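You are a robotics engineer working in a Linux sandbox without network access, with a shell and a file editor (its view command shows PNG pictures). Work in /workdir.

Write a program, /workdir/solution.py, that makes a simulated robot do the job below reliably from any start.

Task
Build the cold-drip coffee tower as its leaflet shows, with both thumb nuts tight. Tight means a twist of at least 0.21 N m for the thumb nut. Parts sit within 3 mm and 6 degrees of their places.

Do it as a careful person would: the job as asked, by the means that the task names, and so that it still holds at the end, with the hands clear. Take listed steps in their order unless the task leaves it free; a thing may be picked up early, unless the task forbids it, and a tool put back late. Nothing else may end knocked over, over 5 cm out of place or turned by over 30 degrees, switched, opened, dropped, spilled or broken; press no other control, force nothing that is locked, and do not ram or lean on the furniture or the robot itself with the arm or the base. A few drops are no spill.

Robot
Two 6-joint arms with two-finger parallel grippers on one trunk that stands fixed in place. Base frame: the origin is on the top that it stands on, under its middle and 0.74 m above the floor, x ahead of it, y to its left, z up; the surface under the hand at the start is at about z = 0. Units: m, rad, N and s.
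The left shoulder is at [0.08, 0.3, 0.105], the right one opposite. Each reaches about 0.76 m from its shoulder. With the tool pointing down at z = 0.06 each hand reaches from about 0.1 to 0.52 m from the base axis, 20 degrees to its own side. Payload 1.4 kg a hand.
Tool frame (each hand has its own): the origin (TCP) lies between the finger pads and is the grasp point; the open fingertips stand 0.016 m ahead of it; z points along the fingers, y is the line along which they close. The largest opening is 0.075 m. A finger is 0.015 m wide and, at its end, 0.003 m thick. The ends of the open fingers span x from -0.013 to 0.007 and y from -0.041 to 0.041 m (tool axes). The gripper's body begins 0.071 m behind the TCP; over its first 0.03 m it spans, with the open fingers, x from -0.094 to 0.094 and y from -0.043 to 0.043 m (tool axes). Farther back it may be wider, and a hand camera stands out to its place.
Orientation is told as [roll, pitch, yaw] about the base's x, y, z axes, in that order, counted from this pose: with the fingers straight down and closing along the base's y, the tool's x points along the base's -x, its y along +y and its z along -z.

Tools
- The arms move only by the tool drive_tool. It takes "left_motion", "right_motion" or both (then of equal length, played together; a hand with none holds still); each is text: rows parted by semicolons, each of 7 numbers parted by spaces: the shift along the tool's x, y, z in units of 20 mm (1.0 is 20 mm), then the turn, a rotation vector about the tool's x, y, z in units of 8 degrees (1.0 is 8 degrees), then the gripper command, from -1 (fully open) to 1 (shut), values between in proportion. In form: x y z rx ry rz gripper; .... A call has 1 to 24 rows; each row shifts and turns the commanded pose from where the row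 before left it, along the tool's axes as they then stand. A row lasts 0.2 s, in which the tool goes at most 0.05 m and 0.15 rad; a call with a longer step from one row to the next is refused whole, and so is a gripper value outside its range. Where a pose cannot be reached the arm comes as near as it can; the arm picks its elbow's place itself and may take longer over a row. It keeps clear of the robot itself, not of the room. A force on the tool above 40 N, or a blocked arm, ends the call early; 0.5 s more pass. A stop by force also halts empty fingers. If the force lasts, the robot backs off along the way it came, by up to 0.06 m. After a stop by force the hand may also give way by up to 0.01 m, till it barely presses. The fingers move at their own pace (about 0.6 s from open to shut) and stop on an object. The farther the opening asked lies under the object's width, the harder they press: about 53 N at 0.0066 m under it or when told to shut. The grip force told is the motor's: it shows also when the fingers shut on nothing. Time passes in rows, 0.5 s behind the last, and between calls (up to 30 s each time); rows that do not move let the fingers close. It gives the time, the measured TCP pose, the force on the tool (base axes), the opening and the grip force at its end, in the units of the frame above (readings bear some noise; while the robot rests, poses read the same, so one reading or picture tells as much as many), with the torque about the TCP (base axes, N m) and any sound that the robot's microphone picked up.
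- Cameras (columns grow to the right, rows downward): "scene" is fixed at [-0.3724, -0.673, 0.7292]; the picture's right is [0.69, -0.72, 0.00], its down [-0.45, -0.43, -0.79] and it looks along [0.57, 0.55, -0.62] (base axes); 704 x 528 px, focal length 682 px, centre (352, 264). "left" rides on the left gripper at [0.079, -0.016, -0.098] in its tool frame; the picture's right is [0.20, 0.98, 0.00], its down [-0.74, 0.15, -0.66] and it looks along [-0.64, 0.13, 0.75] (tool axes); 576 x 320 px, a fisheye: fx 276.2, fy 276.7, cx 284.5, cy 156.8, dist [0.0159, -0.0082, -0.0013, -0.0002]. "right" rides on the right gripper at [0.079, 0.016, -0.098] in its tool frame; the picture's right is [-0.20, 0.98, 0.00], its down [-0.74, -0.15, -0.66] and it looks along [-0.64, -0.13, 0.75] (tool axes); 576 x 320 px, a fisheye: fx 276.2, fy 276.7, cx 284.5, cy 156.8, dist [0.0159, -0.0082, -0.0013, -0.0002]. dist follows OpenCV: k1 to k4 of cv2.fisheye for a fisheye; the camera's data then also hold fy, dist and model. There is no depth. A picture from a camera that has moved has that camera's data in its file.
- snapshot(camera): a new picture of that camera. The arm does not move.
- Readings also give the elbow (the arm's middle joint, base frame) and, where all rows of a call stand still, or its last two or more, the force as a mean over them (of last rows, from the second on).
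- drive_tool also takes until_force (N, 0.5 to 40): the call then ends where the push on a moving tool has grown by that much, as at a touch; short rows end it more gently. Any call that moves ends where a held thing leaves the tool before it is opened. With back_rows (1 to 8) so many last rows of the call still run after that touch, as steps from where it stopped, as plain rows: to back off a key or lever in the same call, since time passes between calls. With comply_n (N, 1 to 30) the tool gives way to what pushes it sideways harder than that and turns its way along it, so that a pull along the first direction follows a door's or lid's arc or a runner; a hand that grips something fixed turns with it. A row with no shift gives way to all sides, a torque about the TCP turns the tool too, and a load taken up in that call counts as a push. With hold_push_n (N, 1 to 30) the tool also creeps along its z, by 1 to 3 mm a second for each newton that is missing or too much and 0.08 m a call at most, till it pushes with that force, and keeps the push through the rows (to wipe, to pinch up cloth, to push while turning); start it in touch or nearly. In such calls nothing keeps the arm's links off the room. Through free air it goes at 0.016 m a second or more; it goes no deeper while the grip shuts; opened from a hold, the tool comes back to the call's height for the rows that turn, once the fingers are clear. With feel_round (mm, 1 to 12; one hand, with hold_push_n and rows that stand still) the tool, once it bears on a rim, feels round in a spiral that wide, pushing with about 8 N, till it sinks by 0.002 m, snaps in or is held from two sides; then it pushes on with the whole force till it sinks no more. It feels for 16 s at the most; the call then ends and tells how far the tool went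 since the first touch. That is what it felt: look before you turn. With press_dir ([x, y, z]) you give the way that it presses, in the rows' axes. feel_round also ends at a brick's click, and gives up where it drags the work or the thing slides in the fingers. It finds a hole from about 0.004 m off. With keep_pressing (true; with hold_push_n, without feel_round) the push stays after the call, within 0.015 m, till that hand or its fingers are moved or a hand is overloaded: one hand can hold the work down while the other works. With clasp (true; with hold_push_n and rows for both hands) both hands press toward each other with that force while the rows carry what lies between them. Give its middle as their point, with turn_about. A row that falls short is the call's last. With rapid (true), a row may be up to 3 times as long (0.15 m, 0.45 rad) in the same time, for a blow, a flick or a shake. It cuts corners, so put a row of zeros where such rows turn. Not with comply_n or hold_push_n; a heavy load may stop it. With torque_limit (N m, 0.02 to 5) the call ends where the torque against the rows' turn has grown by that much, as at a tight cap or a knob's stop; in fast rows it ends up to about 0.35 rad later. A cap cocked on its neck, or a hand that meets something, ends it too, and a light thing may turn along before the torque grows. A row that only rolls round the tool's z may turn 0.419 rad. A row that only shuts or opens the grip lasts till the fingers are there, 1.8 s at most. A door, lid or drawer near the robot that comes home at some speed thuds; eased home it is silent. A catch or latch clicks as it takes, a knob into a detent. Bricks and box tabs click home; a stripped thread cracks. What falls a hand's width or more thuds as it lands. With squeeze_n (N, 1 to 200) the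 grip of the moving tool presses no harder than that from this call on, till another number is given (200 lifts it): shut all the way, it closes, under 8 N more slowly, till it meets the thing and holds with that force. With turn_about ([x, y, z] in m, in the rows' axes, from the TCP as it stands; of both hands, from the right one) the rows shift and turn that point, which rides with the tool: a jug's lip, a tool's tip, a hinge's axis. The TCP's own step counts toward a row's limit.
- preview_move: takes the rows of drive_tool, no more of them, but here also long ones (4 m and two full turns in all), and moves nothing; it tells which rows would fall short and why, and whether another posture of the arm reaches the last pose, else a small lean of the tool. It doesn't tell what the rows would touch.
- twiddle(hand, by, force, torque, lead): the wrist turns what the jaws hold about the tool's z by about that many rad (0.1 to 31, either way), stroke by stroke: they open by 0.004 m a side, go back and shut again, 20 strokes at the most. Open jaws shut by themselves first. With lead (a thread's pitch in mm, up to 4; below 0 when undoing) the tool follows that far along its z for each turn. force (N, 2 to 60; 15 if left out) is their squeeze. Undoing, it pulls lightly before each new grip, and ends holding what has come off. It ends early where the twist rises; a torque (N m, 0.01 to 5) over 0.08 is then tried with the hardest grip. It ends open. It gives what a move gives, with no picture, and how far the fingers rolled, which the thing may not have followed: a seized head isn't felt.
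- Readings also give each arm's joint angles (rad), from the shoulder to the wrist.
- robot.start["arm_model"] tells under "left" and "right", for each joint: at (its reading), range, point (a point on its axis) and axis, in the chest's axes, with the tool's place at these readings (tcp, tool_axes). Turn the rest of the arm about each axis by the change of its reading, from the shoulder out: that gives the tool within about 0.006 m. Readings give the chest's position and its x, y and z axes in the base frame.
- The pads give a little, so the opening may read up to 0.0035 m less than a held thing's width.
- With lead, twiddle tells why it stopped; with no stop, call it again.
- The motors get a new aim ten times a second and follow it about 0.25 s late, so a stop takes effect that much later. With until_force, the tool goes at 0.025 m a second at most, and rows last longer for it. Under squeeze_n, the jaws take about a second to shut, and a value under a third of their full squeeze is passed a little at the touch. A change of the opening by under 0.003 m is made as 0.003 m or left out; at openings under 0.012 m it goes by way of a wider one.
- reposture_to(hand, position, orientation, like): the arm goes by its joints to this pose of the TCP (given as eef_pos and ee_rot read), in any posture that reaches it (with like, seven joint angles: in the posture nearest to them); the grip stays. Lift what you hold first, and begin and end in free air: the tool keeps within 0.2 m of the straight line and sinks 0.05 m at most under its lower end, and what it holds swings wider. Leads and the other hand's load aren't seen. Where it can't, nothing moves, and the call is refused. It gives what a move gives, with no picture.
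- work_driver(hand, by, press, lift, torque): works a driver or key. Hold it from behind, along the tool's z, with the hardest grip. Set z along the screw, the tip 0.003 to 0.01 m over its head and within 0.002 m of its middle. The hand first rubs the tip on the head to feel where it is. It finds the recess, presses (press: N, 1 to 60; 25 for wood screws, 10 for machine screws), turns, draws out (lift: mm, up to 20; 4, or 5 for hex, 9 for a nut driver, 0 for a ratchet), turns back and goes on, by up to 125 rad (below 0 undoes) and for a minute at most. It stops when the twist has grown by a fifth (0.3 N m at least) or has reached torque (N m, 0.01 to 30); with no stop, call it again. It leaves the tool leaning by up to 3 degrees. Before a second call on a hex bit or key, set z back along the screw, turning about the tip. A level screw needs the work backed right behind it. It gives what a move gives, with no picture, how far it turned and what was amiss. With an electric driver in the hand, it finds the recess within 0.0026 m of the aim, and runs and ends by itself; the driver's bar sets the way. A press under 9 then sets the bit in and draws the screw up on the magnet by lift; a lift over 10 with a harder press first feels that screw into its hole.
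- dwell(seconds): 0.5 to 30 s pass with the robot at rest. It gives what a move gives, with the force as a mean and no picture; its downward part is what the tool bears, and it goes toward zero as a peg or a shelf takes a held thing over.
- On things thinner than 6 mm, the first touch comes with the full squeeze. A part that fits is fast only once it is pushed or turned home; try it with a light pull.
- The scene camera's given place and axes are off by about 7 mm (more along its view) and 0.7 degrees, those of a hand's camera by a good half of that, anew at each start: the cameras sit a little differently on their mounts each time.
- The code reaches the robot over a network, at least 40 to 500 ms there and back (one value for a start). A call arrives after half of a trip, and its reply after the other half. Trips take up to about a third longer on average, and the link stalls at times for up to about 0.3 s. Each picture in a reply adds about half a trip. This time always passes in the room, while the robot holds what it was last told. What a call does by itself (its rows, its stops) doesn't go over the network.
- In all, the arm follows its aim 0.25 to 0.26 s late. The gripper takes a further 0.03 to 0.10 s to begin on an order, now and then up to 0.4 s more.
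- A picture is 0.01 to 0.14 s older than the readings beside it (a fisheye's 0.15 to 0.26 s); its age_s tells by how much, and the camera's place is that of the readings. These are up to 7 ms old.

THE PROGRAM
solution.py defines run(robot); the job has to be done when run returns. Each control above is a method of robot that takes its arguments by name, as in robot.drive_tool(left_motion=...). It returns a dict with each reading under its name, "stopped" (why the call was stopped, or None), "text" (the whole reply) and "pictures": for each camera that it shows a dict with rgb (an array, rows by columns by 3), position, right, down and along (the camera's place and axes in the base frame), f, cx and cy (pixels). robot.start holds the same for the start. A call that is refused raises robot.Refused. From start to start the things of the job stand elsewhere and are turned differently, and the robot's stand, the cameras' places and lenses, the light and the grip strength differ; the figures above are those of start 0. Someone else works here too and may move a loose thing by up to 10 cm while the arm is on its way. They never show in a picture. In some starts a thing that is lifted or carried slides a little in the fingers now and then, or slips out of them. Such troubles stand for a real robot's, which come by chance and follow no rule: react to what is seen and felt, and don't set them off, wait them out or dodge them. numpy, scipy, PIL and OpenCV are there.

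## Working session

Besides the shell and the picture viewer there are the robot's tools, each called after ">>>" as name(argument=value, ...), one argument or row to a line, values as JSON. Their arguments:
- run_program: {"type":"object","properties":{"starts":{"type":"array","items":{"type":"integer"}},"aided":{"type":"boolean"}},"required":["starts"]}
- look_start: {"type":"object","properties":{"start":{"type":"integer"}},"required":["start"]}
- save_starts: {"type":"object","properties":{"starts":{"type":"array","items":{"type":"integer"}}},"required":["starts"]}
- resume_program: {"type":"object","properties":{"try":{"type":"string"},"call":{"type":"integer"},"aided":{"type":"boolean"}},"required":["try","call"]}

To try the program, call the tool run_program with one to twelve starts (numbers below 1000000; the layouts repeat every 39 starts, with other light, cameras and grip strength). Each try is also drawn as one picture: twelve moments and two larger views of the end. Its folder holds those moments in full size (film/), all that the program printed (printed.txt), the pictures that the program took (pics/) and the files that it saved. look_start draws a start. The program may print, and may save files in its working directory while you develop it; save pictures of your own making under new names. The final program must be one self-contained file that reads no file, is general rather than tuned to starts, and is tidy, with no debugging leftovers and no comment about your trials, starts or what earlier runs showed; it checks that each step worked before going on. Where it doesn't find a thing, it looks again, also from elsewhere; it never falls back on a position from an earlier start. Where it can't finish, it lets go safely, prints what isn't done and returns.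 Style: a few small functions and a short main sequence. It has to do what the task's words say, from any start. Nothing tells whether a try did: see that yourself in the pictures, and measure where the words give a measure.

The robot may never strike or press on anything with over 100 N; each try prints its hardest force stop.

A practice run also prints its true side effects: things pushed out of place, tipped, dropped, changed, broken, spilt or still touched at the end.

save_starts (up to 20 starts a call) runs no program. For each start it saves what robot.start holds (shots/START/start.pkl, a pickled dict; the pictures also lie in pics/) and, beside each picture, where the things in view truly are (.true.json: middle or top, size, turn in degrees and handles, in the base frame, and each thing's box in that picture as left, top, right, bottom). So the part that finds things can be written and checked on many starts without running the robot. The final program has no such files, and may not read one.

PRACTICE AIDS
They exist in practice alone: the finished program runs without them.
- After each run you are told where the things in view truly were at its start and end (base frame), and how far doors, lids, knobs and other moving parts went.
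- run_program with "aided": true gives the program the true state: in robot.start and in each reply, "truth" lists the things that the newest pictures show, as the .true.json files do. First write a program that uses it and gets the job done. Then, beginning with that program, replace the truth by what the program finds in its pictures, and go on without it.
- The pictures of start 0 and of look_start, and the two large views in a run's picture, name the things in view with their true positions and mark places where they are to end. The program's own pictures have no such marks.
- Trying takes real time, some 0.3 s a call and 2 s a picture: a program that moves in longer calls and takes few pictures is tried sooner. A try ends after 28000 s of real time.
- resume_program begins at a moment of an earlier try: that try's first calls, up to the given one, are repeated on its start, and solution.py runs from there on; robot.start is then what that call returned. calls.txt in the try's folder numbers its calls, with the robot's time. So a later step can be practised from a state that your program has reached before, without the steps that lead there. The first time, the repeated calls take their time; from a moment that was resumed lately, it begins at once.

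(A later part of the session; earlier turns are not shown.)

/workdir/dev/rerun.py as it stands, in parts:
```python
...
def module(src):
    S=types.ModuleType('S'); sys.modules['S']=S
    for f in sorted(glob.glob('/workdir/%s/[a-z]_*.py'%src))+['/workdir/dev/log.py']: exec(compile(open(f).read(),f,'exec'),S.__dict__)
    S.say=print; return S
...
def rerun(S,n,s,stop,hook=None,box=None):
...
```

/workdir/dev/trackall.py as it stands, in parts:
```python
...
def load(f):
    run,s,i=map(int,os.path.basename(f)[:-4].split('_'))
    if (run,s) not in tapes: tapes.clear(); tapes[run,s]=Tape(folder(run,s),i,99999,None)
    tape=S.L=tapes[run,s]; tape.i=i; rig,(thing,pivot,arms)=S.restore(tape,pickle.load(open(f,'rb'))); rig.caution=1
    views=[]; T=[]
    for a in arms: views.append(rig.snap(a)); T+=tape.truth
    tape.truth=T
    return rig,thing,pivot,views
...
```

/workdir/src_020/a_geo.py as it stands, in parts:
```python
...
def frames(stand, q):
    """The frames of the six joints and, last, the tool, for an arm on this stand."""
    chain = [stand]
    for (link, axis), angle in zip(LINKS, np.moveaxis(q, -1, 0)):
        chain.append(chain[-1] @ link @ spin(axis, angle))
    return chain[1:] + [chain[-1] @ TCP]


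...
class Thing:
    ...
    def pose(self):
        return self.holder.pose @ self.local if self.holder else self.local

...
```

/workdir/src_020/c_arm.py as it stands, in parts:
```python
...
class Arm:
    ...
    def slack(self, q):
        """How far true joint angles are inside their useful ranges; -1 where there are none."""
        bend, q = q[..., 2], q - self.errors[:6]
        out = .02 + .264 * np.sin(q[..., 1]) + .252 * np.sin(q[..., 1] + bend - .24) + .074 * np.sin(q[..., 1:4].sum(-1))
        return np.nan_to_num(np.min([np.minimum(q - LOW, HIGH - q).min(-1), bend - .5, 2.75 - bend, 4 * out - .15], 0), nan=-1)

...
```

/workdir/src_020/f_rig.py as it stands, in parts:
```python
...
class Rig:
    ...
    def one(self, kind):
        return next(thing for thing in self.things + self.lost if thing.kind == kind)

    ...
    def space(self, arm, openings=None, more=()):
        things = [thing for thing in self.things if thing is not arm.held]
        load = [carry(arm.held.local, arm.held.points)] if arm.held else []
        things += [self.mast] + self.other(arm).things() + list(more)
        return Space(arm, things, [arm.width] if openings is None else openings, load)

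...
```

>>> run_program(
  starts=[122,124,136,138,142,143,144,145,146,148,149],
  aided=true,
)

```text
start 122: the program ran to its end; ended at 1737 s after 1078 calls; force stops 0; side effects: none; picture: runs/020_start122/film.png
truly, at the start (base frame, m): tower base middle [0.25, -0.06, 0.12], turned -90.0 degrees; coffee carafe middle [0.375, 0.021, 0.043], turned 41.0 degrees; spacer tube middle [0.25, -0.23, 0.05], turned -90.0 degrees; spacer tube middle [0.185, -0.29, 0.05], turned -90.0 degrees; spacer tube middle [0.25, -0.29, 0.05], turned -90.0 degrees; tower shelf middle [0.116, -0.012, 0.014], turned 100.0 degrees; tower shelf middle [0.27, 0.2, 0.015], turned -90.0 degrees; grounds cylinder middle [0.37, 0.21, 0.037], turned -90.0 degrees; coffee strainer middle [0.125, 0.159, 0.033], turned 176.0 degrees; water flask middle [0.459, -0.335, 0.04], turned -98.0 degrees; flask lid middle [0.355, -0.405, 0.025], turned 82.0 degrees; thumb nut middle [0.289, -0.216, 0.017], turned -174.0 degrees; thumb nut middle [0.197, -0.413, 0.017], turned 35.0 degrees; coffee tower leaflet middle [0.553, 0.22, 0.133], turned -90.0 degrees; blue work board middle [0.285, -0.06, 0.016], turned -90.0 degrees
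truly, at the end (base frame, m): tower base middle [0.25, -0.059, 0.12], turned -90.0 degrees; coffee carafe middle [0.25, -0.059, 0.069], turned 166.0 degrees; spacer tube middle [0.25, 0.015, 0.076], turned -69.0 degrees; spacer tube middle [0.25, -0.135, 0.076], turned -111.0 degrees; spacer tube middle [0.25, -0.135, 0.166], turned 62.0 degrees; spacer tube middle [0.25, 0.016, 0.166], turned -4.0 degrees; tower shelf middle [0.25, -0.06, 0.211], turned 90.0 degrees; tower shelf middle [0.249, -0.06, 0.121], turned -90.0 degrees; grounds cylinder middle [0.25, -0.06, 0.137], turned -63.0 degrees; coffee strainer middle [0.251, -0.06, 0.153], turned 104.0 degrees; water flask middle [0.249, -0.061, 0.234], turned 7.0 degrees; flask lid middle [0.249, -0.06, 0.281], turned 85.0 degrees; thumb nut middle [0.25, -0.134, 0.223], turned 160.0 degrees; thumb nut middle [0.25, 0.016, 0.223], turned 180.0 degrees
Setback at the shelf: the shelf does not sit right.
The tower is built.

start 124: the program ran to its end; ended at 1972 s after 1169 calls; force stops 0; side effects: none; picture: runs/020_start124/film.png
truly, at the start (base frame, m): tower base middle [0.3, -0.11, 0.12], turned -90.0 degrees; coffee carafe middle [0.415, -0.046, 0.043], turned 139.0 degrees; spacer tube middle [0.235, -0.28, 0.05], turned -90.0 degrees; spacer tube middle [0.3, -0.28, 0.05], turned -90.0 degrees; spacer tube middle [0.235, -0.34, 0.05], turned -90.0 degrees; spacer tube middle [0.3, -0.34, 0.05], turned -90.0 degrees; tower shelf middle [0.161, 0.006, 0.013], turned -83.0 degrees; tower shelf middle [0.292, 0.096, 0.015], turned 89.0 degrees; grounds cylinder middle [0.424, 0.26, 0.037], turned -26.0 degrees; coffee strainer middle [0.308, 0.307, 0.033], turned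 -173.0 degrees; water flask middle [0.416, -0.395, 0.05], turned 31.0 degrees; flask lid middle [0.507, -0.27, 0.023], turned 77.0 degrees; thumb nut middle [0.447, -0.163, 0.017], turned 93.0 degrees; thumb nut middle [0.185, -0.242, 0.017], turned 86.0 degrees; blue work board middle [0.335, -0.11, 0.016], turned -90.0 degrees; coffee tower leaflet middle [0.603, 0.17, 0.133], turned -90.0 degrees
truly, at the end (base frame, m): tower base middle [0.3, -0.11, 0.12], turned -90.0 degrees; coffee carafe middle [0.298, -0.109, 0.069], turned -138.0 degrees; spacer tube middle [0.3, -0.185, 0.076], turned -43.0 degrees; spacer tube middle [0.3, -0.035, 0.076], turned -49.0 degrees; spacer tube middle [0.301, -0.034, 0.166], turned 14.0 degrees; spacer tube middle [0.3, -0.184, 0.166], turned 19.0 degrees; tower shelf middle [0.301, -0.109, 0.211], turned -90.0 degrees; tower shelf middle [0.3, -0.109, 0.121], turned 90.0 degrees; grounds cylinder middle [0.299, -0.109, 0.137], turned -154.0 degrees; coffee strainer middle [0.299, -0.109, 0.153], turned 87.0 degrees; water flask middle [0.3, -0.11, 0.234], turned -91.0 degrees; flask lid middle [0.301, -0.11, 0.281], turned 84.0 degrees; thumb nut middle [0.3, -0.185, 0.223], turned 60.0 degrees; thumb nut middle [0.3, -0.035, 0.223], turned 172.0 degrees
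Setback at the strainer: stopped in row 9 (left hand): the held thing left the tool; the commanded pose is now the measured one.
Setback at the nut: no way to take the nut.
Setback at the nut: no way to take the nut.
Setback at the nut: no way to take the nut.
Setback at the flask: the flask slid in the fingers.
Setback at the flask: stopped in row 7 (right hand): the held thing left the tool; the commanded pose is now the measured one.
The tower is built.

start 136: the program ran to its end; ended at 1687 s after 1043 calls; force stops 0; side effects: none; picture: runs/020_start136/film.png
truly, at the start (base frame, m): tower base middle [0.33, -0.071, 0.12], turned 14.0 degrees; coffee carafe middle [0.444, 0.159, 0.043], turned 33.0 degrees; spacer tube middle [0.235, -0.18, 0.05], turned -90.0 degrees; spacer tube middle [0.3, -0.18, 0.05], turned -90.0 degrees; spacer tube middle [0.235, -0.24, 0.05], turned -90.0 degrees; spacer tube middle [0.3, -0.24, 0.05], turned -90.0 degrees; tower shelf middle [0.224, 0.325, 0.015], turned -88.0 degrees; tower shelf middle [0.32, 0.25, 0.015], turned -90.0 degrees; grounds cylinder middle [0.395, 0.06, 0.037], turned -58.0 degrees; coffee strainer middle [0.453, 0.366, 0.033], turned 45.0 degrees; water flask middle [0.274, 0.088, 0.05], turned 174.0 degrees; flask lid middle [0.383, -0.4, 0.025], turned -91.0 degrees; thumb nut middle [0.171, -0.227, 0.017], turned -178.0 degrees; thumb nut middle [0.496, -0.141, 0.017], turned -34.0 degrees; coffee tower leaflet middle [0.603, 0.27, 0.133], turned -90.0 degrees; blue work board middle [0.335, -0.01, 0.016], turned -90.0 degrees
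truly, at the end (base frame, m): tower base middle [0.33, -0.07, 0.12], turned 14.0 degrees; coffee carafe middle [0.329, -0.069, 0.069], turned -25.0 degrees; spacer tube middle [0.257, -0.088, 0.076], turned -105.0 degrees; spacer tube middle [0.403, -0.053, 0.166], turned -158.0 degrees; spacer tube middle [0.403, -0.053, 0.076], turned -64.0 degrees; spacer tube middle [0.257, -0.089, 0.166], turned -95.0 degrees; tower shelf middle [0.329, -0.07, 0.211], turned -166.0 degrees; tower shelf middle [0.33, -0.071, 0.121], turned -166.0 degrees; grounds cylinder middle [0.329, -0.07, 0.137], turned -91.0 degrees; coffee strainer middle [0.329, -0.071, 0.153], turned -61.0 degrees; water flask middle [0.33, -0.07, 0.234], turned 148.0 degrees; flask lid middle [0.329, -0.07, 0.281], turned -50.0 degrees; thumb nut middle [0.403, -0.053, 0.223], turned 149.0 degrees; thumb nut middle [0.257, -0.088, 0.223], turned -112.0 degrees
Setback at the tube: no clear way for the left arm.
Setback at the tube: no clear way for the left arm.
Setback at the tube: no clear way for the left arm.
Setback at the tube: no clear way for the left arm.
The tower is built.

start 138: the program ran to its end; ended at 1748 s after 978 calls; force stops 0; side effects: none; picture: runs/020_start138/film.png
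truly, at the start (base frame, m): tower base middle [0.294, -0.1, 0.12], turned -90.0 degrees; coffee carafe middle [0.405, -0.082, 0.043], turned 107.0 degrees; spacer tube middle [0.228, -0.27, 0.05], turned -90.0 degrees; spacer tube middle [0.293, -0.27, 0.05], turned -90.0 degrees; spacer tube middle [0.227, -0.33, 0.05], turned -90.0 degrees; spacer tube middle [0.292, -0.33, 0.05], turned -90.0 degrees; tower shelf middle [0.213, 0.141, 0.015], turned 91.0 degrees; tower shelf middle [0.316, 0.16, 0.015], turned -90.0 degrees; grounds cylinder middle [0.406, 0.064, 0.037], turned -169.0 degrees; coffee strainer middle [0.312, 0.31, 0.033], turned 69.0 degrees; water flask middle [0.312, -0.48, 0.05], turned -29.0 degrees; flask lid middle [0.463, -0.385, 0.025], turned 106.0 degrees; thumb nut middle [0.167, -0.148, 0.017], turned 150.0 degrees; thumb nut middle [0.446, -0.165, 0.017], turned 111.0 degrees; blue work board middle [0.329, -0.1, 0.016], turned -90.0 degrees; coffee tower leaflet middle [0.603, 0.17, 0.133], turned -90.0 degrees
truly, at the end (base frame, m): tower base middle [0.294, -0.1, 0.12], turned -90.0 degrees; coffee carafe middle [0.292, -0.1, 0.069], turned -172.0 degrees; spacer tube middle [0.294, -0.175, 0.076], turned -74.0 degrees; spacer tube middle [0.295, -0.025, 0.076], turned -81.0 degrees; spacer tube middle [0.295, -0.024, 0.166], turned 31.0 degrees; spacer tube middle [0.294, -0.175, 0.166], turned 36.0 degrees; tower shelf middle [0.294, -0.099, 0.211], turned 90.0 degrees; tower shelf middle [0.294, -0.1, 0.121], turned -90.0 degrees; grounds cylinder middle [0.295, -0.099, 0.137], turned -177.0 degrees; coffee strainer middle [0.295, -0.099, 0.153], turned -60.0 degrees; water flask middle [0.294, -0.1, 0.234], turned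 96.0 degrees; flask lid middle [0.294, -0.1, 0.281], turned -149.0 degrees; thumb nut middle [0.294, -0.175, 0.223], turned 176.0 degrees; thumb nut middle [0.294, -0.025, 0.223], turned -168.0 degrees
The tower is built.

start 142: the program ran to its end; ended at 1669 s after 1037 calls; force stops 0; side effects: none; picture: runs/020_start142/film.png
truly, at the start (base frame, m): tower base middle [0.219, -0.067, 0.12], turned 49.0 degrees; coffee carafe middle [0.434, 0.087, 0.043], turned -169.0 degrees; spacer tube middle [0.235, -0.28, 0.05], turned -90.0 degrees; spacer tube middle [0.3, -0.28, 0.05], turned -90.0 degrees; spacer tube middle [0.235, -0.34, 0.05], turned -90.0 degrees; spacer tube middle [0.3, -0.34, 0.05], turned -90.0 degrees; tower shelf middle [0.172, 0.17, 0.015], turned 101.0 degrees; tower shelf middle [0.332, 0.222, 0.015], turned 81.0 degrees; grounds cylinder middle [0.404, -0.103, 0.037], turned 167.0 degrees; coffee strainer middle [0.446, 0.319, 0.033], turned 129.0 degrees; water flask middle [0.473, -0.366, 0.05], turned 0.0 degrees; flask lid middle [0.367, -0.399, 0.025], turned 158.0 degrees; thumb nut middle [0.194, -0.438, 0.017], turned -114.0 degrees; thumb nut middle [0.305, -0.478, 0.017], turned -111.0 degrees; blue work board middle [0.335, -0.11, 0.016], turned -90.0 degrees; coffee tower leaflet middle [0.603, 0.17, 0.133], turned -90.0 degrees
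truly, at the end (base frame, m): tower base middle [0.219, -0.066, 0.12], turned 49.0 degrees; coffee carafe middle [0.219, -0.066, 0.069], turned 162.0 degrees; spacer tube middle [0.169, -0.123, 0.076], turned 16.0 degrees; spacer tube middle [0.269, -0.01, 0.166], turned -61.0 degrees; spacer tube middle [0.269, -0.011, 0.076], turned 17.0 degrees; spacer tube middle [0.17, -0.123, 0.166], turned -86.0 degrees; tower shelf middle [0.219, -0.067, 0.121], turned 48.0 degrees; tower shelf middle [0.22, -0.066, 0.211], turned 49.0 degrees; grounds cylinder middle [0.22, -0.066, 0.137], turned 176.0 degrees; coffee strainer middle [0.221, -0.067, 0.153], turned 86.0 degrees; water flask middle [0.219, -0.066, 0.234], turned 14.0 degrees; flask lid middle [0.219, -0.067, 0.281], turned 174.0 degrees; thumb nut middle [0.169, -0.123, 0.223], turned -93.0 degrees; thumb nut middle [0.269, -0.01, 0.223], turned -16.0 degrees
Setback at the tube: no clear way for the left arm.
The tower is built.

start 143: the program ran to its end; ended at 2171 s after 1031 calls; force stops 0; side effects: none; picture: runs/020_start143/film.png
truly, at the start (base frame, m): tower base middle [0.228, -0.057, 0.12], turned -21.0 degrees; coffee carafe middle [0.41, 0.184, 0.043], turned 112.0 degrees; spacer tube middle [0.223, -0.225, 0.05], turned -91.0 degrees; spacer tube middle [0.288, -0.226, 0.05], turned -91.0 degrees; spacer tube middle [0.222, -0.285, 0.05], turned -91.0 degrees; spacer tube middle [0.287, -0.286, 0.05], turned -91.0 degrees; tower shelf middle [0.162, 0.141, 0.015], turned -177.0 degrees; tower shelf middle [0.192, 0.289, 0.015], turned 91.0 degrees; grounds cylinder middle [0.397, -0.091, 0.037], turned -117.0 degrees; coffee strainer middle [0.448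, 0.359, 0.033], turned 98.0 degrees; water flask middle [0.329, -0.346, 0.05], turned 88.0 degrees; flask lid middle [0.464, -0.185, 0.025], turned 91.0 degrees; thumb nut middle [0.242, -0.428, 0.017], turned 64.0 degrees; thumb nut middle [0.219, -0.368, 0.017], turned -176.0 degrees; coffee tower leaflet middle [0.603, 0.27, 0.133], turned -90.0 degrees; blue work board middle [0.326, -0.056, 0.016], turned -91.0 degrees
truly, at the end (base frame, m): tower base middle [0.228, -0.057, 0.12], turned -21.0 degrees; coffee carafe middle [0.227, -0.055, 0.069], turned 134.0 degrees; spacer tube middle [0.157, -0.03, 0.076], turned -102.0 degrees; spacer tube middle [0.298, -0.084, 0.076], turned -137.0 degrees; spacer tube middle [0.297, -0.084, 0.166], turned -21.0 degrees; spacer tube middle [0.157, -0.03, 0.166], turned 31.0 degrees; tower shelf middle [0.228, -0.057, 0.121], turned -21.0 degrees; tower shelf middle [0.227, -0.057, 0.211], turned -21.0 degrees; grounds cylinder middle [0.226, -0.057, 0.137], turned -112.0 degrees; coffee strainer middle [0.227, -0.057, 0.153], turned 46.0 degrees; water flask middle [0.228, -0.058, 0.234], turned -153.0 degrees; flask lid middle [0.229, -0.057, 0.281], turned 81.0 degrees; thumb nut middle [0.298, -0.084, 0.223], turned 158.0 degrees; thumb nut middle [0.158, -0.03, 0.223], turned -30.0 degrees
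Setback at the carafe: the carafe slid in the fingers.
The tower is built.

start 144: the program ran to its end; ended at 1624 s after 1024 calls; force stops 0; side effects: none; picture: runs/020_start144/film.png
truly, at the start (base frame, m): tower base middle [0.294, 0.077, 0.12], turned -89.0 degrees; coffee carafe middle [0.437, -0.005, 0.043], turned 157.0 degrees; spacer tube middle [0.231, -0.093, 0.05], turned -89.0 degrees; spacer tube middle [0.296, -0.093, 0.05], turned -89.0 degrees; spacer tube middle [0.232, -0.153, 0.05], turned -89.0 degrees; spacer tube middle [0.297, -0.153, 0.05], turned -89.0 degrees; tower shelf middle [0.212, 0.337, 0.015], turned -89.0 degrees; tower shelf middle [0.31, 0.317, 0.015], turned -93.0 degrees; grounds cylinder middle [0.415, 0.279, 0.037], turned 108.0 degrees; coffee strainer middle [0.42, 0.507, 0.033], turned -7.0 degrees; water flask middle [0.193, 0.025, 0.05], turned -81.0 degrees; flask lid middle [0.176, -0.123, 0.025], turned 81.0 degrees; thumb nut middle [0.473, -0.205, 0.017], turned 1.0 degrees; thumb nut middle [0.394, -0.199, 0.017], turned -164.0 degrees; coffee tower leaflet middle [0.603, 0.37, 0.133], turned -90.0 degrees; blue work board middle [0.329, 0.078, 0.016], turned -89.0 degrees
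truly, at the end (base frame, m): tower base middle [0.294, 0.078, 0.12], turned -90.0 degrees; coffee carafe middle [0.293, 0.079, 0.069], turned -168.0 degrees; spacer tube middle [0.293, 0.153, 0.076], turned -67.0 degrees; spacer tube middle [0.295, 0.003, 0.166], turned -107.0 degrees; spacer tube middle [0.294, 0.003, 0.076], turned -64.0 degrees; spacer tube middle [0.294, 0.153, 0.166], turned -64.0 degrees; tower shelf middle [0.294, 0.078, 0.211], turned -90.0 degrees; tower shelf middle [0.294, 0.078, 0.121], turned -90.0 degrees; grounds cylinder middle [0.294, 0.078, 0.137], turned 17.0 degrees; coffee strainer middle [0.295, 0.077, 0.153], turned -72.0 degrees; water flask middle [0.293, 0.079, 0.234], turned -71.0 degrees; flask lid middle [0.293, 0.079, 0.281], turned 106.0 degrees; thumb nut middle [0.295, 0.003, 0.223], turned 13.0 degrees; thumb nut middle [0.294, 0.153, 0.223], turned -178.0 degrees
Setback at the tube: no clear way for the left arm.
The tower is built.

start 145: the program ran to its end; ended at 2127 s after 1190 calls; force stops 0; side effects: none; picture: runs/020_start145/film.png
truly, at the start (base frame, m): tower base middle [0.364, -0.086, 0.12], turned 150.0 degrees; coffee carafe middle [0.387, 0.083, 0.043], turned -89.0 degrees; spacer tube middle [0.225, -0.271, 0.05], turned -89.0 degrees; spacer tube middle [0.29, -0.27, 0.05], turned -89.0 degrees; spacer tube middle [0.227, -0.331, 0.05], turned -89.0 degrees; spacer tube middle [0.292, -0.33, 0.05], turned -89.0 degrees; tower shelf middle [0.175, 0.151, 0.015], turned 61.0 degrees; tower shelf middle [0.3, 0.161, 0.015], turned -89.0 degrees; grounds cylinder middle [0.409, 0.159, 0.037], turned 5.0 degrees; coffee strainer middle [0.399, 0.241, 0.033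], turned 177.0 degrees; water flask middle [0.179, -0.464, 0.05], turned -104.0 degrees; flask lid middle [0.471, -0.236, 0.025], turned 143.0 degrees; thumb nut middle [0.329, -0.34, 0.017], turned -176.0 degrees; thumb nut middle [0.389, -0.449, 0.017], turned -132.0 degrees; coffee tower leaflet middle [0.603, 0.17, 0.133], turned -90.0 degrees; blue work board middle [0.321, -0.099, 0.016], turned -89.0 degrees
truly, at the end (base frame, m): tower base middle [0.364, -0.086, 0.12], turned 150.0 degrees; coffee carafe middle [0.363, -0.085, 0.069], turned -81.0 degrees; spacer tube middle [0.298, -0.048, 0.076], turned -66.0 degrees; spacer tube middle [0.429, -0.124, 0.076], turned -84.0 degrees; spacer tube middle [0.428, -0.123, 0.166], turned 20.0 degrees; spacer tube middle [0.298, -0.048, 0.166], turned -100.0 degrees; tower shelf middle [0.363, -0.086, 0.121], turned -30.0 degrees; tower shelf middle [0.364, -0.086, 0.211], turned -30.0 degrees; grounds cylinder middle [0.365, -0.086, 0.137], turned -70.0 degrees; coffee strainer middle [0.364, -0.087, 0.153], turned 174.0 degrees; water flask middle [0.363, -0.086, 0.234], turned 18.0 degrees; flask lid middle [0.362, -0.086, 0.281], turned -157.0 degrees; thumb nut middle [0.429, -0.123, 0.223], turned 138.0 degrees; thumb nut middle [0.299, -0.048, 0.223], turned -120.0 degrees
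Setback at the carafe: the carafe is not where it was.
Setback at the tube: the tube did not go in.
Setback at the shelf: stopped in row 5 (left hand): the held thing left the tool; the commanded pose is now the measured one.
The tower is built.

start 146: the program ran to its end; ended at 1848 s after 1142 calls; force stops 0; side effects: none; picture: runs/020_start146/film.png
truly, at the start (base frame, m): tower base middle [0.242, 0.143, 0.12], turned 89.0 degrees; coffee carafe middle [0.326, 0.601, 0.043], turned 157.0 degrees; spacer tube middle [0.235, 0.02, 0.05], turned -90.0 degrees; spacer tube middle [0.3, 0.02, 0.05], turned -90.0 degrees; spacer tube middle [0.235, -0.04, 0.05], turned -90.0 degrees; spacer tube middle [0.3, -0.04, 0.05], turned -90.0 degrees; tower shelf middle [0.171, 0.447, 0.015], turned -127.0 degrees; tower shelf middle [0.32, 0.45, 0.015], turned -90.0 degrees; grounds cylinder middle [0.43, 0.431, 0.037], turned 12.0 degrees; coffee strainer middle [0.404, 0.277, 0.033], turned 14.0 degrees; water flask middle [0.489, 0.054, 0.05], turned 57.0 degrees; flask lid middle [0.171, -0.02, 0.025], turned -43.0 degrees; thumb nut middle [0.393, 0.149, 0.017], turned -3.0 degrees; thumb nut middle [0.366, -0.195, 0.017], turned -145.0 degrees; blue work board middle [0.335, 0.19, 0.016], turned -90.0 degrees; coffee tower leaflet middle [0.603, 0.47, 0.133], turned -90.0 degrees
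truly, at the end (base frame, m): tower base middle [0.24, 0.145, 0.12], turned 88.0 degrees; coffee carafe middle [0.239, 0.145, 0.069], turned 14.0 degrees; spacer tube middle [0.243, 0.22, 0.166], turned -134.0 degrees; spacer tube middle [0.236, 0.069, 0.076], turned -2.0 degrees; spacer tube middle [0.237, 0.07, 0.166], turned -179.0 degrees; spacer tube middle [0.243, 0.219, 0.076], turned -118.0 degrees; tower shelf middle [0.24, 0.145, 0.121], turned 87.0 degrees; tower shelf middle [0.24, 0.145, 0.211], turned -93.0 degrees; grounds cylinder middle [0.24, 0.146, 0.137], turned -53.0 degrees; coffee strainer middle [0.24, 0.145, 0.153], turned 12.0 degrees; water flask middle [0.239, 0.146, 0.234], turned 94.0 degrees; flask lid middle [0.24, 0.146, 0.281], turned -37.0 degrees; thumb nut middle [0.243, 0.22, 0.223], turned -70.0 degrees; thumb nut middle [0.236, 0.07, 0.223], turned -78.0 degrees
Setback at the nut: the nut is not where it was.
The tower is built.

start 148: the program ran to its end; ended at 1788 s after 1134 calls; force stops 0; side effects: none; picture: runs/020_start148/film.png
truly, at the start (base frame, m): tower base middle [0.167, -0.092, 0.12], turned 118.0 degrees; coffee carafe middle [0.37, -0.087, 0.043], turned -76.0 degrees; spacer tube middle [0.214, -0.298, 0.05], turned -92.0 degrees; spacer tube middle [0.279, -0.3, 0.05], turned -92.0 degrees; spacer tube middle [0.212, -0.358, 0.05], turned -92.0 degrees; spacer tube middle [0.277, -0.36, 0.05], turned -92.0 degrees; tower shelf middle [0.188, 0.139, 0.015], turned 48.0 degrees; tower shelf middle [0.366, 0.299, 0.015], turned 5.0 degrees; grounds cylinder middle [0.481, -0.192, 0.037], turned 30.0 degrees; coffee strainer middle [0.391, 0.19, 0.033], turned -19.0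 degrees; water flask middle [0.308, -0.205, 0.05], turned 88.0 degrees; flask lid middle [0.383, -0.39, 0.025], turned -80.0 degrees; thumb nut middle [0.24, -0.476, 0.017], turned -8.0 degrees; thumb nut middle [0.456, -0.282, 0.017], turned 131.0 degrees; blue work board middle [0.319, -0.131, 0.016], turned -92.0 degrees; coffee tower leaflet middle [0.603, 0.17, 0.133], turned -90.0 degrees
truly, at the end (base frame, m): tower base middle [0.166, -0.091, 0.12], turned 117.0 degrees; coffee carafe middle [0.167, -0.09, 0.069], turned -29.0 degrees; spacer tube middle [0.2, -0.157, 0.166], turned -29.0 degrees; spacer tube middle [0.201, -0.157, 0.076], turned -121.0 degrees; spacer tube middle [0.132, -0.025, 0.166], turned 45.0 degrees; spacer tube middle [0.131, -0.024, 0.076], turned -80.0 degrees; tower shelf middle [0.166, -0.091, 0.121], turned -62.0 degrees; tower shelf middle [0.166, -0.091, 0.211], turned -63.0 degrees; grounds cylinder middle [0.167, -0.091, 0.137], turned 169.0 degrees; coffee strainer middle [0.169, -0.092, 0.153], turned -138.0 degrees; water flask middle [0.167, -0.092, 0.234], turned 137.0 degrees; flask lid middle [0.166, -0.091, 0.281], turned -35.0 degrees; thumb nut middle [0.132, -0.024, 0.223], turned 23.0 degrees; thumb nut middle [0.201, -0.157, 0.223], turned -128.0 degrees
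Setback at the carafe: the carafe is not where it was.
The tower is built.

start 149: the program ran to its end; ended at 1814 s after 1110 calls; force stops 0; side effects: none; picture: runs/020_start149/film.png
truly, at the start (base frame, m): tower base middle [0.17, -0.066, 0.118], turned 23.0 degrees; coffee carafe middle [0.279, 0.084, 0.043], turned 65.0 degrees; spacer tube middle [0.209, -0.246, 0.05], turned -90.0 degrees; spacer tube middle [0.274, -0.246, 0.05], turned -90.0 degrees; spacer tube middle [0.209, -0.306, 0.05], turned -90.0 degrees; spacer tube middle [0.274, -0.306, 0.05], turned -90.0 degrees; tower shelf middle [0.324, 0.357, 0.015], turned 179.0 degrees; tower shelf middle [0.222, 0.228, 0.015], turned 27.0 degrees; grounds cylinder middle [0.414, -0.072, 0.037], turned 120.0 degrees; coffee strainer middle [0.16, 0.061, 0.033], turned -6.0 degrees; water flask middle [0.414, -0.441, 0.05], turned 8.0 degrees; flask lid middle [0.471, -0.161, 0.025], turned -74.0 degrees; thumb nut middle [0.229, -0.205, 0.017], turned 74.0 degrees; thumb nut middle [0.264, -0.434, 0.017], turned 106.0 degrees; coffee tower leaflet middle [0.603, 0.27, 0.133], turned -90.0 degrees; blue work board middle [0.308, -0.076, 0.016], turned -90.0 degrees
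truly, at the end (base frame, m): tower base middle [0.168, -0.063, 0.117], turned 21.0 degrees; coffee carafe middle [0.169, -0.064, 0.067], turned -135.0 degrees; spacer tube middle [0.239, -0.037, 0.077], turned -53.0 degrees; spacer tube middle [0.099, -0.089, 0.071], turned -56.0 degrees; spacer tube middle [0.236, -0.036, 0.166], turned -74.0 degrees; spacer tube middle [0.095, -0.089, 0.161], turned 33.0 degrees; tower shelf middle [0.164, -0.063, 0.209], turned 20.0 degrees; tower shelf middle [0.168, -0.064, 0.119], turned 21.0 degrees; grounds cylinder middle [0.166, -0.063, 0.135], turned 63.0 degrees; coffee strainer middle [0.164, -0.063, 0.151], turned 43.0 degrees; water flask middle [0.163, -0.064, 0.232], turned 147.0 degrees; flask lid middle [0.161, -0.064, 0.279], turned -82.0 degrees; thumb nut middle [0.094, -0.09, 0.218], turned -6.0 degrees; thumb nut middle [0.234, -0.037, 0.223], turned 114.0 degrees
Setback at the shelf: stopped in row 5 (left hand): the held thing left the tool; the commanded pose is now the measured one.
Setback at the nut: the hand does not get to the nut.
The tower is built.
```

```bash
cd /workdir; export OMP_NUM_THREADS=1 OPENBLAS_NUM_THREADS=1; python dev/errs.py 020; for s in 122 124 136 138 142 143 144 145 146 148 149; do echo "== $s"; grep -h "CENTRE\|LOSE" runs/020_start$s/out.txt | cut -c1-170; done
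```

```text
tart122  cara 0.0/0 grou 1.0/0 stra 1.4/0 flas 2.2/0 lid 1.4/0 | base tilt 0 0 jumps []
tart124  cara 2.2/0 grou 1.4/0 stra 1.4/0 flas 0.0/0 lid 1.0/0 | base tilt 0 0 jumps []
tart136  cara 1.4/0 grou 1.0/0 stra 1.4/0 flas 0.0/0 lid 1.0/0 | base tilt 0 0 jumps []
tart138  cara 2.0/0 grou 1.4/0 stra 1.4/0 flas 0.0/0 lid 0.0/0 | base tilt 0 0 jumps []
tart142  cara 0.0/0 grou 1.0/0 stra 2.2/0 flas 0.0/0 lid 1.0/0 | base tilt 0 0 jumps []
tart143  cara 2.2/0 grou 2.0/0 stra 1.0/0 flas 1.0/0 lid 1.0/0 | base tilt 0 0 jumps []
tart144  cara 1.4/0 grou 0.0/0 stra 1.4/0 flas 1.4/0 lid 1.4/0 | base tilt 0 0 jumps []
tart145  cara 1.4/0 grou 1.0/0 stra 1.0/0 flas 1.0/0 lid 2.0/0 | base tilt 0 0 jumps []
tart146  cara 1.0/0 grou 1.0/0 stra 0.0/0 flas 1.4/0 lid 1.0/0 | base tilt 0 0 jumps [(1028, 1, -2.0)]
tart148  cara 1.4/0 grou 1.0/0 stra 3.2/0 flas 1.4/0 lid 0.0/0 | base tilt 0 0 jumps []
tart149  cara 1.4/2 grou 1.5/2 stra 2.7/2 flas 1.3/2 lid 1.8/2 | base tilt 2 2 jumps [(1002, 2, -2.0)]
== 122
== 124
[289 t=454 r=1180] LOSE strainer 0 (np.int64(125), np.float64(0.5465525124764541)) err[ 20.  -20.8  34.6] tilt 1.8/0
[1018 t=1678 r=4145] LOSE flask 0 (np.int64(189), np.float64(0.7633369295632906)) err[  8.3  39.7 157.5] tilt 7.8/59
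== 136
== 138
== 142
== 143
[989 t=2049 r=4880] CENTRE grounds [0.6 1.2] true[-0.4  0.9] strainer [1.6 1.5] true[1.1 2.5]
[1010 t=2091 r=4955]  CENTRED grounds [-0.6 -1.3] true[-1.8 -0.8] strainer [0.1 1. ] true[-0.8 -0.6]
== 144
== 145
[53 t=107 r=495] LOSE carafe 15.935629014086437 (np.int64(137), np.float64(0.05080463732391955)) err[-20.4  65.4   3.1] tilt 0.2/0
[519 t=872 r=1901] LOSE shelf 0 (np.int64(100), np.float64(0.7712710859802017)) err[-7.9 -3.9 35.9] tilt 0.1/0 yaw -88.9/-90.0
== 146
[434 t=648 r=1533] LOSE nut 0 (np.int64(112), np.float64(0.030691505753472965)) err[-77.5 -38.2  -0.2] tilt 0.2/0
== 148
[52 t=95 r=458] LOSE carafe 17.810568938937102 (np.int64(153), np.float64(0.027367888263286247)) err[-13.   62.1   0.8] tilt 0.2/0
== 149
[179 t=282 r=780] LOSE shelf 0 (np.int64(235), np.float64(0.7952821002334807)) err[-5.1  4.1 34.9] tilt 15.9/0 yaw -2.4/179.0
```

```bash
cd /workdir; for s in 148 149 142 122; do echo "== $s"; grep -h "REVIEW" runs/020_start$s/out.txt | tail -1 | sed 's/  */ /g; s/\[ /[/g' | cut -c1-520; done; export OMP_NUM_THREADS=1; python - <<'EOF'
import pickle,numpy as np
for s in 148,149:
    log=pickle.load(open('/workdir/runs/020_start%d/log.pkl'%s,'rb')); last=None
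    for i,e in enumerate(log):
        T={t['name']:t for t in e[2].get('truth') or []}
        if all(k in T for k in('coffee strainer','grounds cylinder','tower base')) and T['coffee strainer']['centre'][2]>.145 and T['coffee strainer']['centre'][2]<.156:
            b=np.array(T['tower base']['centre']); r=tuple(np.r_[(np.array(T['coffee strainer']['centre'])-b)[:2],(np.array(T['grounds cylinder']['centre'])-b)[:2]].__mul__(1e3).round().astype(int).tolist())
            if r!=last: print(i,r,end='; ')
            last=r
    print()
EOF
```

```text
== 148
[1132 t=1778 r=4476] REVIEW None carafe [-0.8 -0.3 1.1] m0; tube [-0.6 -1.6 0.6] m0; tube [-0.3 -0.6 0.6] m0; shelf [-0.4 -1.3 0.7] m0; grounds [0.8 0.2 0.6] m0; strainer [1.6 0.7 0. ] m0; tube [0. -0.9 0.7] m0; tube [-0.4 -0.7 1. ] m0; shelf [-0.8 -0.7 0.7] m0; nut [-0.9 -0.4 -7.1] m0; nut [-0.1 -0.5 -7.2] m0; flask [0.7 -0.7 0.7] m0; lid [-0.4 0.3 0.2] m0
== 149
[1108 t=1806 r=4382] REVIEW None carafe [-0.5 0. 1.1] m0; tube [-0.9 0.1 0.7] m0; tube [-0.4 -0.7 0.4] m0; shelf [-0.5 -0.9 0.6] m0; grounds [-0.7 -0.2 0.8] m0; strainer [-1. 0.7 0.2] m0; tube [-0.7 -0. 0.8] m0; tube [0.1 0.4 0.5] m0; shelf [-0.3 -0.6 0.8] m0; nut [0. -0.6 -7.1] m0; nut [0.5 -0.2 -7.2] m0; flask [0.2 -1.2 0.4] m0; lid [-0.6 -0.8 0.5] m0
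== 142
[1035 t=1661 r=4335] REVIEW None carafe [0. 0.5 0.9] m0; tube [-0.7 0.5 0.5] m0; tube [-0.1 -0.4 0.8] m0; shelf [-0.9 -0.2 0.4] m0; grounds [1. -0.9 0.6] m0; strainer [1.3 -0.3 0.4] m0; tube [-0.5 -0.3 0.4] m0; tube [0.4 -0.3 0.5] m0; shelf [0.5 -0.6 0.3] m0; nut [-0.4 0. -7.5] m0; nut [0.3 0.1 -7.5] m0; flask [-0.3 0.2 0.2] m0; lid [-0.4 -0.4 0. ] m0
== 122
[1076 t=1728 r=4445] REVIEW None carafe [-0.7 -0.3 0.8] m0; tube [0.1 -0.3 0.1] m0; tube [0.6 -0.1 0.5] m0; shelf [-0. -0.3 0.2] m0; grounds [0.3 1.3 0.5] m0; strainer [0.3 0.5 0.5] m0; tube [-0.8 -0. 0.5] m0; tube [0.6 -0.1 0.5] m0; shelf [-0. 0.7 0.5] m0; nut [-1.1 0.2 -7.5] m0; nut [0. 0.1 -7.2] m0; flask [0.9 -0.7 0.5] m0; lid [0.2 -0. 0.2] m0
349 (0, -1, 0, 0); 558 (1, -1, 1, 0); 559 (0, -1, 0, 0); 601 (0, -2, 0, -1); 671 (-1, -2, 0, -1); 672 (0, -2, 0, -1); 889 (1, -2, 0, -1); 895 (1, -2, 1, -1); 896 (1, -2, 0, -1); 926 (1, -2, 1, -1); 927 (1, -2, 0, -1); 931 (1, -2, 1, -1); 932 (1, -2, 0, -1); 937 (1, -2, 1, -1); 938 (1, -2, 0, -1); 939 (1, -2, 0, 0); 941 (1, -2, 0, -1); 944 (2, -2, 1, -1); 945 (1, -2, 0, -1); 949 (2, -2, 1, -1); 950 (1, -2, 0, 0); 961 (2, -2, 1, 0); 962 (1, -2, 0, 0); 967 (2, -1, 1, 0); 969 (1, -1, 0, 0); 973 (2, -1, 1, 0); 974 (1, -1, 0, 0); 979 (2, -1, 1, 0); 981 (1, -1, 0, 0); 985 (2, -1, 1, 0); 991 (1, -1, 0, 0); 992 (2, -1, 1, 0); 999 (1, -1, 1, 0); 1000 (1, -1, 0, 0); 1001 (2, -1, 1, 0); 1002 (1, -1, 1, 0); 1004 (2, -1, 1, 0); 1016 (1, -1, 0, 0); 1017 (1, -1, 1, 0); 1018 (1, -1, 0, 0); 1019 (1, -1, 1, 0); 1020 (2, -1, 1, 0); 1021 (1, -1, 1, 0); 1023 (1, -1, 0, 0); 1024 (1, -1, 1, 0); 1026 (3, -1, 1, 0); 1032 (1, -1, 0, 0); 1033 (2, -1, 1, 0); 1035 (3, -1, 1, 0); 
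343 (0, 0, 0, 0); 425 (0, -1, 0, -1); 573 (0, 0, 0, 0); 574 (0, -1, 0, -1); 580 (-1, -1, 0, -1); 581 (0, -1, 0, -1); 585 (-1, -1, 0, -1); 615 (-1, -1, -1, 0); 616 (-1, -1, -1, -1); 621 (-1, -1, -1, 0); 623 (-1, -1, -1, -1); 627 (-1, -1, -1, 0); 654 (-1, -1, -1, -1); 678 (-1, -1, -1, 0); 679 (-1, -1, -1, -1); 695 (-1, -1, -1, 0); 747 (-1, -1, -1, -1); 748 (-1, -1, -1, 0); 751 (-1, -1, -1, -1); 780 (-2, -1, -1, -1); 782 (-1, -1, -1, 0); 785 (-3, 0, -2, 0); 816 (-4, 0, -2, 0); 875 (-3, 0, -1, -1); 876 (-3, 0, -2, 0); 895 (-4, 0, -2, 0); 896 (-3, 0, -2, 0); 898 (-4, 0, -2, 0); 938 (-3, 0, -2, 0); 944 (-4, 0, -2, 0); 952 (-3, 0, -2, 0); 953 (-4, 0, -2, 0); 955 (-3, 0, -2, 0); 956 (-3, 0, -1, 0); 959 (-4, 0, -2, 0); 960 (-3, 0, -1, 0); 963 (-4, 1, -2, 0); 968 (-4, 0, -2, 0); 972 (-3, 0, -2, 0); 975 (-4, 0, -2, 0); 976 (-3, 0, -2, 0); 978 (-4, 0, -2, 0); 990 (-3, 0, -2, 0); 994 (-4, 0, -2, 0); 
```

```bash
cd /workdir; grep -n -B7 -A3 "no clear way" runs/020_start136/out.txt | sed 's/  */ /g' | cut -c1-150 | head -60; grep -B5 -A2 "no clear way" runs/020_start142/out.txt runs/020_start144/out.txt -h | sed 's/  */ /g' | cut -c1-150
```

```text
27-[81 t=144 r=588] ENTERED True
28-[81 t=144 r=588] RELEASE off [-1.2, -1.8, 0.7, -0.7, 0.7, 0.4]
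29-[82 t=146 r=592] grip l 75.0 -> 75.0 0.0
30-[85 t=148 r=596] look lr carafe 207/0.73 err[-1.3 0.8 0.5] tilt 0.5/0 | at [-1.3 1.9 25.9] lean [ 0.5 -0.3] | base 564/0.69 err[-0.9 0.5 0.1] tilt 
31-[85 t=148 r=596] DONE mount carafe setbacks 0 err[-1.3 0.8 0.5] tilt 0.5/0 [-1.3 1.9 25.9]
32-[85 t=148 r=596] CHECKPOINT 1 cpu 86 MB 327
33-[85 t=148 r=598] TAKE tube left cost 2.6 at [-3.767 4.4894 66.6294] t 65
34:[87 t=160 r=616] PRINT Setback at the tube: no clear way for the left arm. 
35-[87 t=160 r=616] RECOVER 1
36-[88 t=165 r=622] TAKE tube left cost 2.6 at [-2.9302 5.0753 66.6294] t 65
37:[88 t=165 r=626] PRINT Setback at the tube: no clear way for the left arm. 
38-[88 t=165 r=626] RECOVER 2
39-[89 t=172 r=636] TAKE tube left cost 2.9 at [-5.179 2.9901 66.1124] t 70
40:[89 t=172 r=641] PRINT Setback at the tube: no clear way for the left arm. 
41-[89 t=172 r=641] RECOVER 3
42-[90 t=179 r=650] TAKE tube left cost 2.8 at [-3.844 4.5811 66.1124] t 70
43:[90 t=179 r=653] PRINT Setback at the tube: no clear way for the left arm. 
44-[90 t=179 r=653] RECOVER 4
45-[91 t=186 r=662] TAKE tube left cost 2.9 at [-2.9302 5.0753 66.6294] t 65
46-[94 t=200 r=678] grip l 38.0 -> 37.9 0.1
[85 t=146 r=590] grip l 75.0 -> 74.8 0.1
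[88 t=148 r=594] look lr carafe 225/0.70 err[10.2 6.9 0.1] tilt 0.4/0 | at [-0.7 1.4 25.3] lean [ 0.3 -0.3] | base 536/0.65 err[10.4 7.7 0.3] tilt 0.2
[88 t=148 r=594] DONE mount carafe setbacks 0 err[10.2 6.9 0.1] tilt 0.4/0 [-0.7 1.4 25.3]
[88 t=148 r=594] CHECKPOINT 1 cpu 88 MB 319
[88 t=148 r=596] TAKE tube left cost 2.6 at [ 0. 5.8605 66.6294] t 65
[89 t=155 r=606] PRINT Setback at the tube: no clear way for the left arm. 
[89 t=155 r=606] RECOVER 1
[90 t=160 r=612] TAKE tube left cost 3.5 at [ 0. 5.8605 66.6294] t 65
--
[83 t=137 r=536] grip l 75.0 -> 74.9 0.0
[86 t=139 r=539] look lr carafe 233/0.68 err[-6.7 0.9 2.4] tilt 0.8/0 | at [ 0.1 -0.7 25. ] lean [-0.7 0.5] | base 586/0.70 err[-6.3 1.6 2.9] tilt 0.1
[86 t=139 r=539] DONE mount carafe setbacks 0 err[-6.7 0.9 2.4] tilt 0.8/0 [ 0.1 -0.7 25. ]
[86 t=139 r=539] CHECKPOINT 1 cpu 69 MB 329
[86 t=139 r=542] TAKE tube right cost 2.6 at [-4.5811 -3.844 66.1124] t 70
[88 t=152 r=561] PRINT Setback at the tube: no clear way for the left arm. 
[88 t=152 r=561] RECOVER 1
[89 t=158 r=568] TAKE tube left cost 2.7 at [-5.507 -2.0044 66.6294] t 65
```

```bash
cd /workdir; export OMP_NUM_THREADS=1 OPENBLAS_NUM_THREADS=1; cat > /tmp/rt.py <<'EOF'
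import sys,traceback; sys.path.insert(0,'/workdir/dev')
from rerun import *
S=module('src_020'); real=S.route; K=[]
def route(space,a,b,rng):
    try: return real(space,a,b,rng)
    except S.Trouble:
        T=S.frames(space.arm.stand,np.array([a,b]))[-1]
        print(S.L.i,[f.name for f in traceback.extract_stack()[-5:-1]],space.arm.name,'w',space.arm.width,'\n',a,b,'\n rooms',space(np.array([a,b])),'at',T[:,:3,3].round(3).tolist(),'z',T[:,:3,2].round(2).tolist(),'slack',space.arm.slack(np.array([a,b]))); raise
S.route=route
for s,stop in (136,92),(142,90),(144,89): rig,F=rerun(S,20,s,stop); print('base',rig.one('base').pose[:3,3],'other',rig.arms[1].q)
EOF
python /tmp/rt.py
```

```text
87 ['take', 'reach', 'travel', 'travel'] left w 0.075 
 [-0.9483  0.8152  0.6973  1.46    0.0748  0.3575] [-1.5013  0.1105  1.8732  0.1884 -0.707  -0.4269] 
 rooms [0.002 0.025] at [[0.327, -0.064, 0.115], [0.185, -0.14, 0.169]] z [[0.04, -0.18, -0.98], [0.69, -0.58, -0.43]] slack [0.1048 0.7888]
Setback at the tube: no clear way for the left arm.
88 ['take', 'reach', 'travel', 'travel'] left w 0.075 
 [-0.9477  0.8415  0.6036  1.5237  0.0753  0.3597] [-1.4246  0.0201  1.9944  0.0647 -0.4928 -0.2669] 
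 rooms [0.002  0.0168] at [[0.327, -0.064, 0.126], [0.193, -0.132, 0.169]] z [[0.05, -0.18, -0.98], [0.58, -0.69, -0.43]] slack [0.0411 0.7556]
Setback at the tube: no clear way for the left arm.
89 ['take', 'reach', 'travel', 'travel'] left w 0.075 
 [-0.9458  0.8629  0.5503  1.5365  0.0775  0.3587] [-1.6234  0.3757  1.5325  0.575  -1.1102 -0.8624] 
 rooms [0.0017 0.025 ] at [[0.331, -0.068, 0.13], [0.17, -0.158, 0.166]] z [[0.05, -0.2, -0.98], [0.88, -0.32, -0.35]] slack [0.0283 0.3856]
Setback at the tube: no clear way for the left arm.
90 ['take', 'reach', 'travel', 'travel'] left w 0.075 
 [-0.9446  0.8713  0.5242  1.5308  0.0811  0.3594] [-1.5291  0.0803  1.9917  0.0048 -0.7646 -0.3737] 
 rooms [0.0004 0.025 ] at [[0.334, -0.072, 0.132], [0.182, -0.137, 0.166]] z [[0.07, -0.22, -0.97], [0.72, -0.6, -0.35]] slack [0.0242 0.7312]
Setback at the tube: no clear way for the left arm.
base [ 0.3292 -0.0707  0.0106] other [-1.205   0.41    1.0082  1.3505  0.0006  0.0001]
89 ['take', 'reach', 'travel', 'travel'] left w 0.0748 
 [-1.1247  0.4492  1.2737  1.2301 -0.0671 -0.4343] [-0.9564  0.6424  1.1242  0.5709  0.9301  0.6426] 
 rooms [0.0014 0.025 ] at [[0.226, -0.057, 0.122], [0.281, -0.214, 0.169]] z [[0.16, -0.14, -0.98], [-0.4, -0.81, -0.42]] slack [0.3171 0.5892]
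Setback at the tube: no clear way for the left arm.
base [ 0.2296 -0.0596  0.0108] other [-1.201   0.404   0.995   1.3769  0.0007  0.0042]
86 ['reach', 'park', 'travel', 'travel'] left w 0.0749 
 [-0.7958  0.1163  1.7265  1.1231 -0.1902 -0.7866] [1.2  0.4  1.   1.35 0.   0.  ] 
 rooms [-0.0002  0.025 ] at [[0.281, 0.077, 0.12], [0.205, 0.679, 0.212]] z [[0.27, 0.0, -0.96], [0.16, 0.35, -0.92]] slack [0.4416 0.2148]
88 ['reach', 'park', 'travel', 'travel'] left w 0.0749 
 [-0.7994  0.1138  1.7225  1.1244 -0.1924 -0.7885] [1.2  0.4  1.   1.35 0.   0.  ] 
 rooms [-0.001  0.025] at [[0.281, 0.076, 0.122], [0.205, 0.679, 0.212]] z [[0.28, 0.0, -0.96], [0.16, 0.35, -0.92]] slack [0.4404 0.2148]
Setback at the tube: no clear way for the left arm.
base [0.2878 0.0786 0.0134] other [-1.1989  0.3956  1.0157  1.346  -0.0052  0.0004]
```

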